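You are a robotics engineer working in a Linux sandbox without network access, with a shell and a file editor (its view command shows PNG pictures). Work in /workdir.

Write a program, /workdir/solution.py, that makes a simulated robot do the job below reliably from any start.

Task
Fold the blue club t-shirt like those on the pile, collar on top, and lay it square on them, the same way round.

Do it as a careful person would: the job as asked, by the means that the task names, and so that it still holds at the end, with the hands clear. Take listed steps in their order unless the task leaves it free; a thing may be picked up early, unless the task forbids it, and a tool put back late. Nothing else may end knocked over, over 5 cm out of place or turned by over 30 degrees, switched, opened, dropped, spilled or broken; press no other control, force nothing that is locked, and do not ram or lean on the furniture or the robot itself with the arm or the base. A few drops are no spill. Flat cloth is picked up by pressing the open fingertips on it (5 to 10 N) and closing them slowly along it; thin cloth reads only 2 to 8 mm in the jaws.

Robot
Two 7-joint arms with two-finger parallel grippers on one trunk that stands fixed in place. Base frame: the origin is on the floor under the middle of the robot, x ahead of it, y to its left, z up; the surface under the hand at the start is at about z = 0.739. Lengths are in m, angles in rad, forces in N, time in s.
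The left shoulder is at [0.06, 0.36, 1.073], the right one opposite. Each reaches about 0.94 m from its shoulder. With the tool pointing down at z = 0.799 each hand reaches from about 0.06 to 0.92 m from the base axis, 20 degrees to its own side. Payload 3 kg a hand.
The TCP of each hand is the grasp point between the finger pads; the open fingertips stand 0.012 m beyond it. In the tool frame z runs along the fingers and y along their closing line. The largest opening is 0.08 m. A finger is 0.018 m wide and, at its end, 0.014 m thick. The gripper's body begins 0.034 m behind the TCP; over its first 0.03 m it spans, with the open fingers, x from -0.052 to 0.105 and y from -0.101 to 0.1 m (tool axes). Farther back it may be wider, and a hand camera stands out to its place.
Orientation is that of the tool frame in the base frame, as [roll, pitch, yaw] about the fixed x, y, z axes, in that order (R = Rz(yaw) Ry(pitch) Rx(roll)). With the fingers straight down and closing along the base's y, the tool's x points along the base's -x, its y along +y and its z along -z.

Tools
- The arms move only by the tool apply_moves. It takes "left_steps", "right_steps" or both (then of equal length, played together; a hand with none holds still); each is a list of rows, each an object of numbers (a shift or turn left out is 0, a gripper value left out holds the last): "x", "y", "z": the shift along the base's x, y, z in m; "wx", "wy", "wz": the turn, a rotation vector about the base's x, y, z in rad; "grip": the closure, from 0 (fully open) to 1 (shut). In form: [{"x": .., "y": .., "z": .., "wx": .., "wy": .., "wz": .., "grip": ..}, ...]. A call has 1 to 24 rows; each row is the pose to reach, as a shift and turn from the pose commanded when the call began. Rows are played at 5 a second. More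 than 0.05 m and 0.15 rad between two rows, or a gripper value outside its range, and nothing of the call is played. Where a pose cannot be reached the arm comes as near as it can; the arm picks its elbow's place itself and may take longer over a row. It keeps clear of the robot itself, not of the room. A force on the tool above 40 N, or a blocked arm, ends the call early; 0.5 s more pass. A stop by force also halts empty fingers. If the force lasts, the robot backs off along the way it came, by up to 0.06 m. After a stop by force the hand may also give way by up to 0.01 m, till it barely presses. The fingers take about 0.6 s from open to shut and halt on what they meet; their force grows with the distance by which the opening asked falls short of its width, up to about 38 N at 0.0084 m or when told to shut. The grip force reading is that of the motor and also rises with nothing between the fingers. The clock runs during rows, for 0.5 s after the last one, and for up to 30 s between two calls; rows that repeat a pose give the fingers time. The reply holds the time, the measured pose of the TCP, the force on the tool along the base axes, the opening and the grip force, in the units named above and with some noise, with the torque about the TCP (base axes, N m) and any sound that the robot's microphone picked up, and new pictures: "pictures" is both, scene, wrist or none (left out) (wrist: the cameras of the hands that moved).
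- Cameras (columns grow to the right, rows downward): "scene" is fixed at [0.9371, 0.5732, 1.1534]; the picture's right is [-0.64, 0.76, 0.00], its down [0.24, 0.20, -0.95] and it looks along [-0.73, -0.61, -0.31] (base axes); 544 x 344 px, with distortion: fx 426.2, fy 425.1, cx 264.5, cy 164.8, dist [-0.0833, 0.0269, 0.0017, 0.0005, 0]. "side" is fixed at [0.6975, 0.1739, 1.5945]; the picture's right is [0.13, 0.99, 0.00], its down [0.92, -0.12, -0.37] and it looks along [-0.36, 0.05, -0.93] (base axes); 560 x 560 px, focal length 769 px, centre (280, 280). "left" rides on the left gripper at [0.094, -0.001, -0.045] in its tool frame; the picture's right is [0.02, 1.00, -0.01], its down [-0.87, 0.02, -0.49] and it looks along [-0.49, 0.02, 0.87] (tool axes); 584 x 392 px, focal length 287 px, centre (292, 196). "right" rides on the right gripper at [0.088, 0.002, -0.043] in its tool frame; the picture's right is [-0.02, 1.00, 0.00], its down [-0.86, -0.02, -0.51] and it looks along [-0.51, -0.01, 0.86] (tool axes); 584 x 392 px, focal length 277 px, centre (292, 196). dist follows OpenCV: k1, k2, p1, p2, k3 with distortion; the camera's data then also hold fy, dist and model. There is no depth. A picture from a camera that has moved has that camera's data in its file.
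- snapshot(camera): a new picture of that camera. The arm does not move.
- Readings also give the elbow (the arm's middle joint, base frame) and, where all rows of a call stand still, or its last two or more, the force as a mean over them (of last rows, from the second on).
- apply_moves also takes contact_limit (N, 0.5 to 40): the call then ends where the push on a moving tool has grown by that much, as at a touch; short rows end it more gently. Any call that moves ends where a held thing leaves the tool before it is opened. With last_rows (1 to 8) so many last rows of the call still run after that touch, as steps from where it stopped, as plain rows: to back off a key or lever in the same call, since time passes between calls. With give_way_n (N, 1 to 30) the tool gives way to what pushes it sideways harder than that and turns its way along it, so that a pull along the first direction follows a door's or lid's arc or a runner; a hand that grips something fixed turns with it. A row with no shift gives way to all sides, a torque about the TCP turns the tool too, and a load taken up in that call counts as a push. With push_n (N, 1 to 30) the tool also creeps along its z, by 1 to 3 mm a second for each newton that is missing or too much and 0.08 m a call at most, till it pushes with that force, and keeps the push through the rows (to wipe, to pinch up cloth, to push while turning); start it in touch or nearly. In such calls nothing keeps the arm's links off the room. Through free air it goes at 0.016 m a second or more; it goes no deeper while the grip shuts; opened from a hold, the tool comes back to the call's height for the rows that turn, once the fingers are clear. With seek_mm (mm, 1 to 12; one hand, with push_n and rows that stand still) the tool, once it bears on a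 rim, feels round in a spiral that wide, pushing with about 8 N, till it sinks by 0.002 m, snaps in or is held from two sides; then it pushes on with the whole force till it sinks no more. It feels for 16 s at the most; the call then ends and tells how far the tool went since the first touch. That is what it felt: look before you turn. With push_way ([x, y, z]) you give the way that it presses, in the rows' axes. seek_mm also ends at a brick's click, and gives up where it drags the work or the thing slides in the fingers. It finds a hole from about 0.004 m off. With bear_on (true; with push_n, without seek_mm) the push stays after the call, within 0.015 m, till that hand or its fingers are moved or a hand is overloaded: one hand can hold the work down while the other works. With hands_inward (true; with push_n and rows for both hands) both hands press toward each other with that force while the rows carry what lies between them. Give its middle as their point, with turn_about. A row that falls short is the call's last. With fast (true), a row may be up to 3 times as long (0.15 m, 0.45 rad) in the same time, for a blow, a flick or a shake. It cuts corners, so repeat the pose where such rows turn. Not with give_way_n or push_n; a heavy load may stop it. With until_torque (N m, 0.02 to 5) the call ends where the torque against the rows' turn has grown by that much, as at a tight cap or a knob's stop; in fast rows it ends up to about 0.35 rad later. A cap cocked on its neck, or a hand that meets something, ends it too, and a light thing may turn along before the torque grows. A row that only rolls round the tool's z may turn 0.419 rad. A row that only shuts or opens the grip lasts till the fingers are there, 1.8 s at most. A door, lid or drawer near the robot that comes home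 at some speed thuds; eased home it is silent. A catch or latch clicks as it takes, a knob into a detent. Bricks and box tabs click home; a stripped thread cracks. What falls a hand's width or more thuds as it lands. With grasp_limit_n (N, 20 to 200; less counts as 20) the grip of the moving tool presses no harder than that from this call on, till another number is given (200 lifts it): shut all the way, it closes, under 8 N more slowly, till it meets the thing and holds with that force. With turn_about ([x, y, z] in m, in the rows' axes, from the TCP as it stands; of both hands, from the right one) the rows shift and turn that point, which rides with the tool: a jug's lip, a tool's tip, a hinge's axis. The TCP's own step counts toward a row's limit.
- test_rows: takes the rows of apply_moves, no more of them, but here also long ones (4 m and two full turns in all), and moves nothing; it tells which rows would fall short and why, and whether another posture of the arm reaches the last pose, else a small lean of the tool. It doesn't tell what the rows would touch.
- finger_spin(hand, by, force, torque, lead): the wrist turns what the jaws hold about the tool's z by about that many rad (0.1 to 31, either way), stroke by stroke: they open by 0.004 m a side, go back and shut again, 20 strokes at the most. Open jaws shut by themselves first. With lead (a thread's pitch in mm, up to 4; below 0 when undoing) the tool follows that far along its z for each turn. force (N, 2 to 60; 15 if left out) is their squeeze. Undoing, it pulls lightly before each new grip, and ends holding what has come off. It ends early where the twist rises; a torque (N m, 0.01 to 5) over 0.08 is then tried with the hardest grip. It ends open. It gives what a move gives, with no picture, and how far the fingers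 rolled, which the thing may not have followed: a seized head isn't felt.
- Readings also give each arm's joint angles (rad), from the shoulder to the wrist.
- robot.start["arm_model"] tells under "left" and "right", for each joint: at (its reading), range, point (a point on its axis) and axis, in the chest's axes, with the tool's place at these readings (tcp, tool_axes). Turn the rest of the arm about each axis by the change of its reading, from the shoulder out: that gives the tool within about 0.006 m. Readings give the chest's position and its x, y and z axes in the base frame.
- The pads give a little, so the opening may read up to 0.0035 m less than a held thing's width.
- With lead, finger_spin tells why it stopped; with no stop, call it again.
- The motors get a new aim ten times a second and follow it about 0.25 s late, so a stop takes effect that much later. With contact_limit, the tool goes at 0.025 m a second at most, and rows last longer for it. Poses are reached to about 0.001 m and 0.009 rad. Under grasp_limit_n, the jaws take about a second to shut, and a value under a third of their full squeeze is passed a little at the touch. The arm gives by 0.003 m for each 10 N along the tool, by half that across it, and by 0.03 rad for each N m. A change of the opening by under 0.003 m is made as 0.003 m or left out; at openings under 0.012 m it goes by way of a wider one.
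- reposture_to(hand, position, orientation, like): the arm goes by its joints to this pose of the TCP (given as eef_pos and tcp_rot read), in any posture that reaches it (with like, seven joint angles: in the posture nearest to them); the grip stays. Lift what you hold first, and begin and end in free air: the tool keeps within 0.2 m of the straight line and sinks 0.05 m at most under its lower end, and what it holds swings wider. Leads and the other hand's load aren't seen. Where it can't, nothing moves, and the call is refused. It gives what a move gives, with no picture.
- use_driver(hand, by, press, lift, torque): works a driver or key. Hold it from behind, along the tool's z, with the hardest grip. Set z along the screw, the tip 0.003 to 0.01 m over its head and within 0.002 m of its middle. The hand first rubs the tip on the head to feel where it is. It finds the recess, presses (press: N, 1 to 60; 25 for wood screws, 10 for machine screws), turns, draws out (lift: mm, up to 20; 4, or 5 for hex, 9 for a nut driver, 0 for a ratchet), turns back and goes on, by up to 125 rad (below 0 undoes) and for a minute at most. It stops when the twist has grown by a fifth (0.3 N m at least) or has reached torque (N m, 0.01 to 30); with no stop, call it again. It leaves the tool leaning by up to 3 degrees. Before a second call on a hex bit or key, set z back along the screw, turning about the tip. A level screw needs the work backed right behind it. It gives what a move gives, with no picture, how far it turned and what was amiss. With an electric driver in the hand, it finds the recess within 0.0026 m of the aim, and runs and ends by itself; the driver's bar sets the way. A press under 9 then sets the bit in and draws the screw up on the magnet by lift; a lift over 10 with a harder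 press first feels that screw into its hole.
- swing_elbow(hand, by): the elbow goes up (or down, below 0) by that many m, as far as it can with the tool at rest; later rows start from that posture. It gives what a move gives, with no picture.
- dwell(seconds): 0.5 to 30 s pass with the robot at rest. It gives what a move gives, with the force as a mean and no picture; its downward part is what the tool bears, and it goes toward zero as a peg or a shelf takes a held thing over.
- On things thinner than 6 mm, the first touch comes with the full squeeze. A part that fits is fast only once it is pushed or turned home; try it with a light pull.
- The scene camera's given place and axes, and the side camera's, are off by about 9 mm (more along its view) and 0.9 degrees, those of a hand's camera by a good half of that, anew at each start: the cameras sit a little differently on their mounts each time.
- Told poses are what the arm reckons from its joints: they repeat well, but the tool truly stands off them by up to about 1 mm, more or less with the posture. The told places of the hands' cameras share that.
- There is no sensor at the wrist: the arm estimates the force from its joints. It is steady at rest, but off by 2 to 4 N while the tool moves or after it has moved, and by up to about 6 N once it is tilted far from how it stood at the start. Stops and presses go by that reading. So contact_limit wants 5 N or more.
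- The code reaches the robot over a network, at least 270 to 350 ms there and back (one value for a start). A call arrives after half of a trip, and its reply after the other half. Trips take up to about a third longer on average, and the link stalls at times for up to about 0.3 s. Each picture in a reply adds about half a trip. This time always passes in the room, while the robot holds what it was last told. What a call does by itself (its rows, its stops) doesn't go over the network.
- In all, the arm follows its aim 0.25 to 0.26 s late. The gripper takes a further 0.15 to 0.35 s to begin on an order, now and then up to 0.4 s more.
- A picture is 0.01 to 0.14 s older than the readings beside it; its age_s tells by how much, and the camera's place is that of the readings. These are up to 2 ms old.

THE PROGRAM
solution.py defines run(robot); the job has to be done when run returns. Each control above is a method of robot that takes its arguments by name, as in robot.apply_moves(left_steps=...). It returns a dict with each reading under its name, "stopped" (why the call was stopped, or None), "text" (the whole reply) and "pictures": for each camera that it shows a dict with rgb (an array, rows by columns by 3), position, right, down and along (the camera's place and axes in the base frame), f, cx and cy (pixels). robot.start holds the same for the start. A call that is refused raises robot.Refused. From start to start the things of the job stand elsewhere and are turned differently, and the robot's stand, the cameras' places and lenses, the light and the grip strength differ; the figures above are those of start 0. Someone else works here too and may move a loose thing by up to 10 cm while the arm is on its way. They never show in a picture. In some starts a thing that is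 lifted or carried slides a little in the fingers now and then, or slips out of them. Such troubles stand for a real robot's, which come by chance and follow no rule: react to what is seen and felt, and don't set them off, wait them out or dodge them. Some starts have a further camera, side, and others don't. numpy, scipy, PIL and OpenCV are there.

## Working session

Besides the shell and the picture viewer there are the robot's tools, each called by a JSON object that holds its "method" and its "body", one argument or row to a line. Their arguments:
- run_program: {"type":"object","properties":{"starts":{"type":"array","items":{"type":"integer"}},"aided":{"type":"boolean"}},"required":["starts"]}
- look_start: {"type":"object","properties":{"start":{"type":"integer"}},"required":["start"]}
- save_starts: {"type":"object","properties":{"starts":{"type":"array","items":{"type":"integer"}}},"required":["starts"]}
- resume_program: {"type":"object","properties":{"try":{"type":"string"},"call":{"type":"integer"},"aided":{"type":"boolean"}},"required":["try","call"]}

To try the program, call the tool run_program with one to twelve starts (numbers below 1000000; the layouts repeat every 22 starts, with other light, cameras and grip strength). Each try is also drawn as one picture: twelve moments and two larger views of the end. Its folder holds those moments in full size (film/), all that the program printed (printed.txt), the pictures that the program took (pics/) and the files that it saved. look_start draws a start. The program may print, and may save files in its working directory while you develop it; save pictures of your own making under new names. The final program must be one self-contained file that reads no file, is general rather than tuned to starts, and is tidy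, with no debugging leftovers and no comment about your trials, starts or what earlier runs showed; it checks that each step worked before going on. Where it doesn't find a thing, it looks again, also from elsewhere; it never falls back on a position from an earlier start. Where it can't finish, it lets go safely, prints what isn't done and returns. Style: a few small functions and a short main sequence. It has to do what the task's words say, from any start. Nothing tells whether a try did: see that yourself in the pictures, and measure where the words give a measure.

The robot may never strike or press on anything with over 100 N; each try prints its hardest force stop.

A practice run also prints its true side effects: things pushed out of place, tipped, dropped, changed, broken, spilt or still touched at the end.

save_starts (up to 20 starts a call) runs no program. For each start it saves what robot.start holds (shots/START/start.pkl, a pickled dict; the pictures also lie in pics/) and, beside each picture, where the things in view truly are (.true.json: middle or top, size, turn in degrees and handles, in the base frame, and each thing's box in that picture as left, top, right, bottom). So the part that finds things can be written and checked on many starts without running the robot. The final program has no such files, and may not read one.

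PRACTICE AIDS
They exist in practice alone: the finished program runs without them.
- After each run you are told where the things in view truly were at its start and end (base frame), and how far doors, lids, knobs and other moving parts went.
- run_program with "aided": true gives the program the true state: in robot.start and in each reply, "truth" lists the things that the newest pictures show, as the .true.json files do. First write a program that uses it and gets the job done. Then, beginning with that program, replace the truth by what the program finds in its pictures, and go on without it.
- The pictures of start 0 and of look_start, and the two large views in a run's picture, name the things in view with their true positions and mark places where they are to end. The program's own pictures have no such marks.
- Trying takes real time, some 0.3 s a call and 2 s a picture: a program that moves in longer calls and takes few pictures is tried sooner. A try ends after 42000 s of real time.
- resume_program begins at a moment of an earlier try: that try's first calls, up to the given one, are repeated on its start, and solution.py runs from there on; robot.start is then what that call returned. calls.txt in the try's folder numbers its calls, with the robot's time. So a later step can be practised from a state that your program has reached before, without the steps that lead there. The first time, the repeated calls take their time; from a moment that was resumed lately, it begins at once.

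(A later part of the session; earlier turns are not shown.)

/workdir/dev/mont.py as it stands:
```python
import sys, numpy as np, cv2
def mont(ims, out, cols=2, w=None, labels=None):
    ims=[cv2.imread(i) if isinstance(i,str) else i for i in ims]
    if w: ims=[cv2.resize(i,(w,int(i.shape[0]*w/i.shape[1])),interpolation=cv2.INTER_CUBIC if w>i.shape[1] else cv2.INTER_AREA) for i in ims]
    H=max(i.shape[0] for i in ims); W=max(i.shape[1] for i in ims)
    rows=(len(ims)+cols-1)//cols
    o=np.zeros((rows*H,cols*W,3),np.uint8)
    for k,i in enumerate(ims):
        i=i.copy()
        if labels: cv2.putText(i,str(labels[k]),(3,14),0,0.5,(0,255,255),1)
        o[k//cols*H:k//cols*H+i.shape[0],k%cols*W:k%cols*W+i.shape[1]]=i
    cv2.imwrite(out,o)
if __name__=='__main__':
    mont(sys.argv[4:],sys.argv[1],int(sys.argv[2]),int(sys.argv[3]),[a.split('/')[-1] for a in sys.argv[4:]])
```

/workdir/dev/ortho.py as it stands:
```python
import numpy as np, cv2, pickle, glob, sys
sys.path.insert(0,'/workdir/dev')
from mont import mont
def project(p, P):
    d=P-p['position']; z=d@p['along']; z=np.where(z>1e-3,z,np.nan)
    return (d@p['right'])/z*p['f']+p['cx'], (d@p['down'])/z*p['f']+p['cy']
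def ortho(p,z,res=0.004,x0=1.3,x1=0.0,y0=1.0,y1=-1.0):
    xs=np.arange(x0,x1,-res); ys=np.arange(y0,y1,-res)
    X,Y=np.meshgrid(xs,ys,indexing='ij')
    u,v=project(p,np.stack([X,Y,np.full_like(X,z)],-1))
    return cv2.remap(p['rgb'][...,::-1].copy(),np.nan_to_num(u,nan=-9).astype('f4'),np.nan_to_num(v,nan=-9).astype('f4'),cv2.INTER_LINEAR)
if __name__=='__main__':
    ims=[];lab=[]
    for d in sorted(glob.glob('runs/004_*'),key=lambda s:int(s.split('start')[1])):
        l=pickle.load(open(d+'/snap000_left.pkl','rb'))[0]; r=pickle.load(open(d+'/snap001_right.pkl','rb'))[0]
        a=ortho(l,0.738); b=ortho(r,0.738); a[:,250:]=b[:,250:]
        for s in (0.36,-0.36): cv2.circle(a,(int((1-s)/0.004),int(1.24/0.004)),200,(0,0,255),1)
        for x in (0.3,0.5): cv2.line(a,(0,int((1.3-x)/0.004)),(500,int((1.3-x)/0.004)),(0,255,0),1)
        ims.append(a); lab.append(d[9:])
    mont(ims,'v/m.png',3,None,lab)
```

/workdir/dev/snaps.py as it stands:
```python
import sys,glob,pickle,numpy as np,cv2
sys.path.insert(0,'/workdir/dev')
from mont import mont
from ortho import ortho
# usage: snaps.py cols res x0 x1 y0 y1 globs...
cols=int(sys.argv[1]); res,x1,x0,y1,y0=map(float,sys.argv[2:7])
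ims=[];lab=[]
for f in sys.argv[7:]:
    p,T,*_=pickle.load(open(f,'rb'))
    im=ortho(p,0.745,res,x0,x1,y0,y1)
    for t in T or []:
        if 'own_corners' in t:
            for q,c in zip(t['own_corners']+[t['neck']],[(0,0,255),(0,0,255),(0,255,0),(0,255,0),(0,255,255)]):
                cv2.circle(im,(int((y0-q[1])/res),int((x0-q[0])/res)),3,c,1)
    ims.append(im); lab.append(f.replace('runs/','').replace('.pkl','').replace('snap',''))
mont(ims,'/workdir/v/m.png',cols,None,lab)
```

```bash
cd /workdir && for f in e3 e7 e9 e11; do echo "#### $f"; cat dev/$f.py; done; ls runs/005_start13 runs/013_start13; cat dev/t1.py
```

```text
#### e3
def run(robot):
    g = Rig(robot)
    T=robot.start['truth']; piles=[t for t in T if t['name'].startswith('folded')]
    zt=min(t['foot_top_z'][0] for t in piles)+0.002; pc=piles[0]['centre']
    c=g.truth['centre']
    def cloth(p):
        m=blue(ortho(p,zt+0.008))&(np.hypot(GX-pc[0],GY-pc[1])>0.2)&(abs(GY)<0.55)&(GX<0.95)
        l,n=ndimage.label(m); m=l==1+np.argmax(np.bincount(l.ravel())[1:])
        return np.c_[GX[m],GY[m]]
    def pinch(pts,opening=0.045):
        g.go(speed=0.45,**{h:[([*xy,zt+0.10],lean(h,[*xy,zt+0.01],yaw),1-opening/0.08)]*2 for h,(xy,yaw) in pts.items()})
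        g.go(**{h:([*xy,zt+0.028],lean(h,[*xy,zt+0.01],yaw)) for h,(xy,yaw) in pts.items()}); g.log('over')
        g.call(**{h+'_steps':[{}]*4+[dict(grip=1)] for h in pts},push_n=8); g.log('pinched')
    X=0.58
    R=lean('right',[c[0],c[1],zt+0.03],0.5,-0.2)
    g.go(speed=0.45,right=[([c[0],c[1],zt+0.16],R,0.2)]*2,left=[([X,0.4,zt+0.35],tool(0,0.4))]*2)
    g.go(right=([c[0],c[1],zt+0.055],R)); g.log('in heap')
    g.call(right_steps=[dict(grip=1)]); g.log('heap')
    g.go(right=[([X,0.0,zt+0.55],tool(0.5,-0.3)),([X,0.25,zt+0.55],tool(0.9,-0.9))],left=[([X,0.5,zt+0.35],None)]*2); g.log('lifted'); g.snap('scene','hang1')
    g.go(right=[([X,0.15,zt+0.3],tool(0.9,-0.6)),([X,-0.15,zt+0.06],tool(1.2,-0.5)),([X,-0.2,zt+0.06],tool(1.2,-0.5))]); g.log('laid')
    g.go(speed=0.45,right=[(None,None,0),(None,None),([X,-0.45,zt+0.35],tool(0,0.4))],left=[([X,0.1,zt+0.45],None)]*3)
    P=cloth(g.snap('left','strip1'))
    tip=P[P[:,1]>P[:,1].max()-0.02].mean(0); say('tip',tip)
    pinch({'left':(tip-[0,0.008],0)})
    g.go(left=[([X,0.05,zt+0.62],tool(-0.5,-0.5)),([X,-0.2,zt+0.62],tool(-0.9,-1.0))]); g.log('lifted'); g.snap('scene','hang2')
    g.go(left=[([X,-0.15,zt+0.5],tool(-0.9,-0.8)),([X,0.38,zt+0.06],tool(-1.5,-0.5)),([X,0.45,zt+0.06],tool(-1.5,-0.5))]); g.log('laid')
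    g.go(speed=0.45,right=[([X,-0.02,zt+0.45],tool(0,0.4))]*2)
    P=cloth(g.snap('right','strip2'))
    tip=P[P[:,1]<P[:,1].min()+0.02].mean(0); say('tip',tip)
    pinch({'right':(tip+[0,0.008],1.57)})
    D=np.linalg.norm(g.pos('left')-g.pos('right')); say('D',D)
    def two(x,z,D,yc=0.1,tilt=0.6):
        o={}
        for h,s in (('left',1),('right',-1)):
            p=[x,yc+s*D/2,zt+z]
            for t in np.arange(0,1.2,0.05):
                R=Rot.from_rotvec([0,-t,0]).as_matrix()@tool(-s*1.57,-tilt)
                if stretch(h,p,R)<0.69: break
            o[h]=(p,R)
        return o
    def both(*w,**kw): return g.go(**{h:[a[h] for a in w] for h in HANDS},**kw)
    def release():
        g.call(left_steps=[dict(grip=0.4)],right_steps=[dict(grip=0.4)])
        g.go(**{h:[(g.pos(h)-0.06*g.rot(h)[:,2],None)] for h in HANDS})
        g.go(speed=0.45,left=[([0.62,0.1,zt+0.52],tool(0,0.4),0)]*2,right=[([0.5,-0.3,zt+0.3],tool(0.5,0),0)]*2)
    both(two(X,0.42,D),two(0.78,0.42,D)); g.log('two'); g.snap('scene','hang3')
    both(two(0.76,0.34,D),two(0.48,0.05,D),two(0.44,0.04,D)); g.log('laid')
    release()
    g.snap('left','tri')
    S=sorted(g.truth['own_corners'][2:],key=lambda p:-p[1]); c=np.array(g.truth['centre'][:2])
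    S=[np.array(s[:2]) for s in S]; S=[s+0.02*(c-s)/np.linalg.norm(c-s) for s in S]
    pinch({'left':(S[0],-1.0),'right':(S[1],1.0)})
    both(two(X,0.52,0.42)); g.log('two')
    for D in (0.46,0.48,0.50,0.52,0.54,0.56):
        both(two(X,0.52,D)); g.log('D %.2f'%D)
        if g.now['right_force'][1]-g.now['left_force'][1]>8: break
    g.snap('scene','hang4'); D-=0.015
    both(two(0.85,0.52,D),two(0.83,0.42,D),two(0.48,0.05,D),two(0.42,0.04,D)); g.log('laid')
    release(); g.snap('left','flat')
#### e7
def zlay(g):
    M,N,a,n=frame(g)
    P=[M+0.02*a+0.11*n,N-0.03*a+0.11*n]; yaw=np.arctan2(a[1],a[0])
    g.pinch({'left':(P[0],yaw),'right':(P[1],yaw+np.pi)},0.034)
    D=np.linalg.norm(P[0]-P[1])+0.008; x1=0.42; y=0.05; A=yaw+1.57; c=(P[0]+P[1])/2
    g.path(**two(D,(*(c-0.05*n),0.3,A),(x1+0.06,y,0.40,A/2),(x1+0.01,y,0.39,0))); g.log('hang')
    g.path(speed=0.15,**two(D,(x1+0.03,y,0.35,0),(x1+0.22,y,0.21,0),(x1+0.30,y,0.20,0))); g.snap('scene','z1')
    g.path(speed=0.15,**two(D,(x1+0.215,y,0.205,0),(x1+0.12,y,0.16,0),(x1+0.04,y,0.06,0),(x1+0.018,y,0.022,0)))
    g.sweep(HANDS,(-1,0)); g.look('flatstrip')
def half(g):
    M,N,a,n=frame(g); C=np.array(g.truth['corners'])[:,:2]; c=np.array([C[:,0].mean(),N[1]+0.228]); say(C)
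    D=0.175
    g.go(speed=0.4,left=([c[0]+0.12,c[1]+0.1,g.zt+0.25],tool(-1.8)),right=([c[0]-0.12,c[1]-0.2,g.zt+0.25],tool(0.3)))
    g.pinch({'left':(c+[D/2,0],-3.13),'right':(c-[D/2,0],0)},0.04,up=0.004,pitch=-0.3)
    A=-1.56; D+=0.005
    g.path(**two(D,(c[0],c[1],0.27,A),(c[0],c[1]-0.05,0.27,A),pitch=-0.3)); g.log('hang'); g.snap('scene','h1')
    g.path(speed=0.15,**two(D,(c[0],c[1]-0.04,0.23,A),(c[0],c[1]+0.19,0.04,A),(c[0],c[1]+0.21,0.03,A),pitch=-0.3)); g.snap('scene','h2')
    g.sweep(HANDS,(0,1)); g.go(speed=0.4,left=([c[0]+0.12,c[1]+0.3,g.zt+0.25],tool(-1.8)),right=([c[0]-0.12,c[1]-0.2,g.zt+0.25],tool(0.3))); g.look('flatpacket')
def run(robot):
    g=G(robot); g.setup(); g.snap('left','a'); zlay(g); half(g)
#### e9
PC=np.array([0.533,-0.449]); U=np.array([0.899,-0.438]); V=np.array([0.438,0.899])
def half(g):
    c=np.array([0.524,0.035]); D=0.207
    g.go(speed=0.4,left=([c[0]+0.12,c[1]+0.1,g.zt+0.25],tool(-1.8)),right=([c[0]-0.12,c[1]-0.2,g.zt+0.25],tool(0.3)))
    g.pinch({'left':(c+[D/2,0],-3.13),'right':(c-[D/2,0],0)},0.05,up=0.003,pitch=-0.33)
    A=-1.56; D+=0.003; B=-0.453; t=PC+0.40*V-0.10*U
    g.path(**two(D,(c[0],c[1],0.12,A),(c[0]+0.02,c[1],0.24,-1.2),(c[0]+0.05,c[1]-0.02,0.28,-0.9),(*(t+0.12*U),0.27,B),pitch=-0.33)); g.log('hang'); g.snap('scene','h1')
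    g.path(speed=0.15,**two(D,(*(t+0.11*U),0.23,B),(*(t-0.11*U),0.045,B),(*(t-0.125*U),0.03,B),pitch=-0.33)); g.snap('scene','h2')
    g.sweep(HANDS,-U); g.look('flatpacket',0.56,-0.05,0.4)
def run(robot):
    g=G(robot); g.setup(); half(g)
#### e11
def run(robot):
    g=G(robot); g.setup()
    def piles(tag):
        r=robot.snapshot(camera='scene'); say(tag,[(t['centre'],t['yaw']) for t in r['truth'] if t['name'].startswith('folded')])
    r=robot.test_rows(left_steps=[dict(x=0.1),dict(x=0.7),dict(y=-0.4,z=-0.08),dict()],right_steps=[{}]*4); say({k:v for k,v in r.items() if k!='pictures'})
    r=robot.test_rows(left_steps=[dict(x=0.1)],right_steps=[{}]); say({k:v for k,v in r.items() if k!='pictures'})
    th0=-0.453
    def arc(L,k,slip,n=8):
        out=[(PC.copy(),th0)]
        for i in range(n):
            c,th=out[-1]; m=th+k*L/n/2+1.571+slip
            out.append((c+L/n*np.array([np.cos(m),np.sin(m)]),th+k*L/n))
        return out
    A=arc(0.18,2.5,0.2); say('goal',A[-1])
    def hand(c,th,s,gap,z,pitch):
        v=np.array([-np.sin(th),np.cos(th)])
        return ([*(c-s*v*(0.1075+0.009+gap)),g.zt+z],tool(th+1.571,pitch),0)
    g.go(speed=0.4,right=[hand(*A[0],1,0.03,0.15,0)]*2)
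    g.go(right=[hand(*A[0],1,0.03,0.02,0)]); g.log('down')
    g.go(speed=0.1,right=[hand(*a,1,0,0.02,0) for a in A]); g.log('pushed'); piles('out'); g.snap('scene','p1')
    g.go(right=[hand(*A[-1],1,0.03,0.02,0),hand(*A[-1],1,0.03,0.2,0),hand(*A[-1],-1,0.02,0.2,0.6),hand(*A[-1],-1,0.02,0.022,0.6)]); g.log('down'); g.snap('scene','p2')
    g.go(speed=0.1,right=[hand(*a,-1,0.005,0.022,0.6) for a in A[::-1]]); g.log('pushed'); piles('back'); g.snap('scene','p3')
    g.go(right=[hand(*A[0],-1,0.06,0.03,0.6),hand(*A[0],-1,0.06,0.2,0.6)]); lookpile(g,'flatpile')
runs/005_start13:
calls.txt
film
film.png
log.txt
pics
printed.txt
snap000_scene_hang1.pkl
snap001_left_strip1.pkl
snap002_scene_hang2.pkl
snap003_right_strip2.pkl
snap004_scene_hang3.pkl
snap005_left_tri.pkl
snap006_scene_hang4.pkl
snap007_left_flat.pkl
solution.py

runs/013_start13:
calls.txt
film
film.png
log.txt
pics
printed.txt
snap000_scene_h1.pkl
snap001_scene_h2.pkl
snap002_left_flatpacket.pkl
solution.py
import pickle,glob,time,sys
sys.path.insert(0,'dev')
exec(open('src/a_rig.py').read()+open('src/b_see.py').read())
out={}
for d in sorted(glob.glob('runs/01[67]_start*'),key=lambda d:int(d.split('start')[1])):
    s=pickle.load(open(d+'/start.pkl','rb')); t0=time.time()
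    shots=[(f.split('_')[-2],pickle.load(open(f,'rb'))[0]) for f in sorted(glob.glob(d+'/snap*'))]+[(h,s['pictures'][h]) for h in HANDS]
    err,z=calibrate(shots)
    P=sorted((t for t in s['truth'] if t['name'].startswith('fold')),key=lambda t:t['centre'][2]); zt=P[0]['foot_top_z'][0]+0.001; top=P[-1]
    pics=[corrected(p,err[h]) for h,p in shots]
    T=Table([top_view(p,zt) for p in pics[:2]+pics[4:6]])
    f=[find_pile(p,T,zt) for p in pics[:2]+pics[4:6]]
    tp=Place(top['centre'][0]+1j*top['centre'][1],np.exp(1j*np.radians(top['yaw']+90)))
    print(d.split('start')[1],'dz',round((z-zt)*1000,1),'table',round(np.degrees(np.angle(T.way))),np.round([T.near,T.far-T.near,T.left,T.left-T.right],2),[(round(float(sh),2),complex(np.round((p.at-tp.at)/tp.way*1000)),round(np.degrees(np.angle(p.way/tp.way)))) for sh,p in f if p],round(time.time()-t0,1))
    out[int(d.split('start')[1])]=(T.__dict__,tuple(tp),zt)
pickle.dump(out,open('dev/layouts.pkl','wb'))
```

View /workdir/start0/pics/000_side.png

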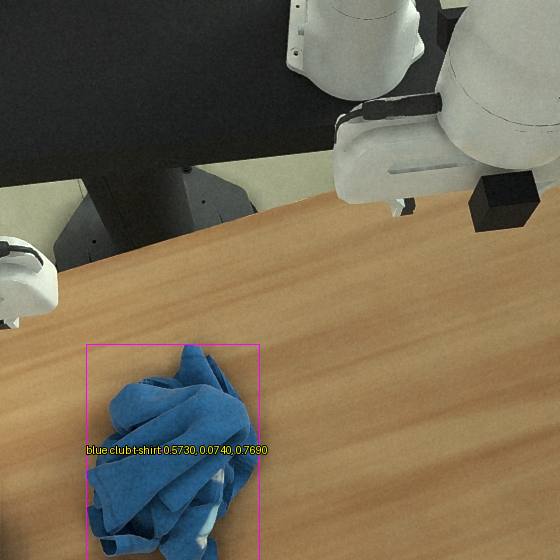

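```bash
cd /workdir && python3 dev/snaps.py 4 0.0025 0.25 1.0 -0.4 0.6 $(for s in 2 3 12 13 15; do ls runs/005_start$s/snap*{strip1,strip2,tri,flat}.pkl; done) ; cat dev/base1.py dev/base2.py; python3 - <<F
import pickle,numpy as np
for k,(td,tp,zt) in pickle.load(open('dev/layouts.pkl','rb')).items():
    print(k, round(np.degrees(np.angle(td['way']))), np.round([td['near'],td['left'],td['right']],2), np.round(tp[0],2), round(np.degrees(np.angle(tp[1]))))
F
```

```text
import time, pickle
import numpy as np, cv2
from scipy import ndimage
from scipy.spatial.transform import Rotation as Rot

DOWN = np.diag([-1.0, 1.0, -1.0])
HANDS=('left','right')
SH={'left':np.array([0.06,0.36,1.073]),'right':np.array([0.06,-0.36,1.073])}
RES=0.002
GX,GY=np.meshgrid(np.arange(0.1,1.3,RES),np.arange(-0.9,0.9,RES),indexing='ij')
LOG=open('log.txt','w')
def say(*a):
    print(*a,file=LOG,flush=True)
def tool(yaw=0.0, pitch=0.0, roll=0.0):
    return Rot.from_euler('xyz', [roll, pitch, yaw]).as_matrix() @ DOWN
def stretch(h,p,R):
    d=np.array(p)-SH[h]; a=d@R[:,2]
    return np.hypot(a-0.207,np.linalg.norm(d-a*R[:,2])-0.088)
def lean(h,p,yaw,pitch=0.0):
    for t in np.arange(0,1.3,0.05):
        for s in (-1,1):
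            R=tool(yaw,pitch+s*t)
            if stretch(h,p,R)<0.70: return R
    return tool(yaw,pitch)
def ortho(p,z):
    d=np.stack([GX,GY,np.full_like(GX,z)],-1)-p['position']; w=np.maximum(d@p['along'],1e-3)
    u=(d@p['right'])/w*p['f']+p['cx']; v=(d@p['down'])/w*p['f']+p['cy']
    return cv2.remap(p['rgb'],u.astype('f4'),v.astype('f4'),cv2.INTER_LINEAR)
def blue(im):
    f=im.astype(float); return (f[...,2]-f[...,0])/(f[...,2]+f[...,0]+10)>0.2

class Rig:
    def __init__(s, robot):
        s.robot = robot; s.now = robot.start; s.n = 0; s.t0=time.time(); s.truth=None
        s.seen(robot.start)
    def seen(s,r):
        for t in r.get('truth') or []:
            if t['name'].startswith('blue'): s.truth=t
    def pos(s, h): return np.array(s.now[h + '_eef_pos'], float)
    def rot(s, h): return Rot.from_euler('xyz', s.now[h + '_tcp_rot']).as_matrix()
    def call(s, **kw):
        s.now = s.robot.apply_moves(**kw)
        if s.now['stopped']: say('stopped', s.now['stopped'])
        return s.now
    def go(s, speed=0.24, **kw):
        """each hand: list of (pos, R, grip) waypoints"""
        ways = {h: kw.pop(h) for h in HANDS if h in kw}
        ways = {h:(w if isinstance(w,list) else [w]) for h,w in ways.items()}
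        fast=speed>0.245; turn=0.35 if fast else 0.14
        if fast: kw['fast']=True
        path={h:[(s.pos(h),s.rot(h),None)] for h in ways}
        for k in range(len(next(iter(ways.values())))):
            d={};n=1
            for h,w in ways.items():
                p0,R0,_=path[h][-1]; p,R=w[k][:2]
                dp=np.zeros(3) if p is None else np.array(p)-p0
                v=np.zeros(3) if R is None else Rot.from_matrix(R@R0.T).as_rotvec()
                d[h]=(p0,R0,dp,v,w[k][2] if len(w[k])>2 else None); n=max(n,int(np.ceil(max(np.linalg.norm(dp)/speed*5,np.linalg.norm(v)/turn))))
            for h,(p0,R0,dp,v,g) in d.items():
                path[h]+=[(p0+dp*i/n,Rot.from_rotvec(v*i/n).as_matrix()@R0,g) for i in range(1,n+1)]
        N=len(path[h])
        for a in range(0,N-1,24):
            rows={}
            for h,pt in path.items():
                rows[h+'_steps']=[]
                for p,R,g in pt[a+1:a+25]:
                    r=dict(zip(('x','y','z','wx','wy','wz'),map(float,np.r_[p-pt[a][0],Rot.from_matrix(R@pt[a][1].T).as_rotvec()])))
                    if g is not None: r['grip']=g
                    rows[h+'_steps'].append(r)
            r=s.call(**rows,**kw)
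            if r['stopped']: break
        for h in path:
            e=np.linalg.norm(path[h][-1][0]-s.pos(h))
            if e>0.01 and not r['stopped']: say('short',h,round(e,3),[l for l in r['text'].split('\n') if ':' not in l[:45] or 'row' in l])
        return r
    def snap(s, cam, tag=''):
        r = s.robot.snapshot(camera=cam)
        p = r['pictures'][cam]
        s.seen(r)
        pickle.dump((p, r.get('truth'), {k:v for k,v in s.now.items() if k!='pictures'}), open(f'snap{s.n:03d}_{cam}_{tag}.pkl', 'wb')); s.n += 1
        if s.truth: say('   truth',tag,s.truth['own_corners'],s.truth['neck'],s.truth['lies_open'],s.truth['top_z'])
        return p
    def log(s, tag):
        n = s.now
        say(tag, 't', n['t'], 'wall', round(time.time()-s.t0), *[(h[0], np.round(n[h+'_eef_pos'],3).tolist(), n[h+'_force'], n[h+'_width'], n[h+'_grasp_force']) for h in ('left','right')])

def reach(h,p,R):
    d=np.array(p)-SH[h]; ax=np.cross([0,0,-1.0],d); ax/=np.linalg.norm(ax)
    for t in np.arange(0,1.7,0.03):
        Q=Rot.from_rotvec(ax*t).as_matrix()@R
        if stretch(h,p,Q)<0.695: break
    return Q
def unit(v): return v/np.linalg.norm(v)
class G(Rig):
    def setup(g):
        g.zt=0.737
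    def pinch(g,pts,opening=0.04,f=8,up=0,pitch=0.0):
        zt=g.zt
        g.go(speed=0.45,**{h:[([*xy,zt+0.10],lean(h,[*xy,zt+0.01],yaw,pitch),1-opening/0.08)]*2 for h,(xy,yaw) in pts.items()})
        g.go(**{h:([*xy,zt+0.022+up],lean(h,[*xy,zt+0.01],yaw,pitch)) for h,(xy,yaw) in pts.items()})
        r=[dict(grip=float(x),x=0.0003*(i%2*2-1)) for i,x in enumerate(np.linspace(1-opening/0.08,1,7)[1:])]
        g.call(**{h+'_steps':[{}]*5+r for h in pts},push_n=f); g.log('pinched')
        if min(g.now[h+'_grasp_force'] for h in pts)<20:
            g.call(**{h+'_steps':[dict(z=0.004,grip=1),dict(z=0.008,grip=1)] for h in pts}); g.log('  firm')
        assert all(g.now[h+'_width']>0.0008 for h in pts)
    def path(g,speed=0.24,**w):
        """per hand list of (x,y,height,yaw[,pitch,roll])"""
        o={}
        for h,l in w.items():
            o[h]=[]
            for q in l:
                p=[q[0],q[1],g.zt+q[2]]; o[h].append((p,reach(h,p,tool(*q[3:]))))
        r=g.go(speed=speed,**o)
        assert all(np.linalg.norm(g.pos(h)-o[h][-1][0])<0.03 for h in o), r['stopped']
        return r
    def release(g,hs,op=0.03):
        g.call(**{h+'_steps':[dict(grip=1-op/0.08)] for h in hs})
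        g.go(**{h:[(g.pos(h)-0.06*g.rot(h)[:,2],None)] for h in hs})
    def look(g,tag,x=0.56,y=0.1,z=0.5):
        g.go(speed=0.45,left=[([x,y,g.zt+z],tool(0,0.4),0)]*2,right=[([0.5,-0.45,g.zt+0.3],tool(0.5,0),0)]*2)
        return g.snap('left',tag)
    def sweep(g,hs,d,op=0.03,L=0.045):
        g.call(**{h+'_steps':[dict(grip=1-op/0.08,x=d[0]*s,y=d[1]*s,z=z) for s,z in ((0.002,0),(0.006,0),(0.012,0),(0.02,0),(0.03,0),(L,0),(L+0.01,0.015),(L+0.01,0.06))] for h in hs})
def two(D,*w,pitch=0):
    return {h:[(x-s*D/2*np.sin(a),y+s*D/2*np.cos(a),z,a-s*1.57,pitch) for x,y,z,a in w] for h,s in (('left',1),('right',-1))}
def frame(g):
    H=np.array(g.truth['own_corners'])[:2,:2]; M=H.mean(0); N=np.array(g.truth['neck'][:2]); a=unit(N-M); n=np.array([-a[1],a[0]]); n=-n if n[0]>0 else n
    return M,N,a,n
0 11 [ 0.3   0.57 -0.75] (0.7-0.21j) -2
1 -11 [ 0.28  0.59 -0.73] (0.47-0.54j) 4
2 8 [ 0.33  0.46 -0.86] (0.63-0.42j) -12
3 0 [ 0.37  0.6  -0.71] (0.56-0.42j) 5
4 -8 [ 0.28  0.68 -0.65] (0.41-0.36j) 2
5 0 [ 0.34  0.74 -0.58] (0.85+0.35j) -176
6 -15 [ 0.48  0.77 -0.54] (0.68-0.38j) 11
7 -1 [ 0.36  0.61 -0.71] (0.62-0.34j) 17
8 11 [ 0.28  0.6  -0.72] (0.59-0.27j) -15
9 -2 [ 0.27  0.72 -0.6 ] (0.62-0.19j) -11
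10 10 [ 0.39  0.49 -0.84] (0.76-0.46j) 35
11 -13 [ 0.51  0.77 -0.55] (0.68-0.3j) 10
12 -2 [ 0.36  0.61 -0.71] (0.68-0.44j) 23
13 -4 [ 0.29  0.63 -0.69] (0.53-0.45j) -26
14 15 [ 0.34  0.57 -0.74] (0.62-0.19j) 48
15 1 [ 0.28  0.52 -0.8 ] (0.63-0.5j) -26
16 3 [ 0.31  0.68 -0.64] (0.56-0.22j) 7
17 13 [ 0.34  0.6  -0.72] (0.71-0.3j) 19
18 -3 [ 0.27  0.6  -0.72] (0.5-0.35j) 12
19 -14 [ 0.51  0.77 -0.55] (0.74-0.46j) -10
20 -14 [ 0.35  0.66 -0.65] (0.42-0.46j) -22
21 14 [ 0.33  0.5  -0.82] (0.71+0.4j) -157
24 8 [ 0.26  0.66 -0.66] (0.68+0.4j) 168
```

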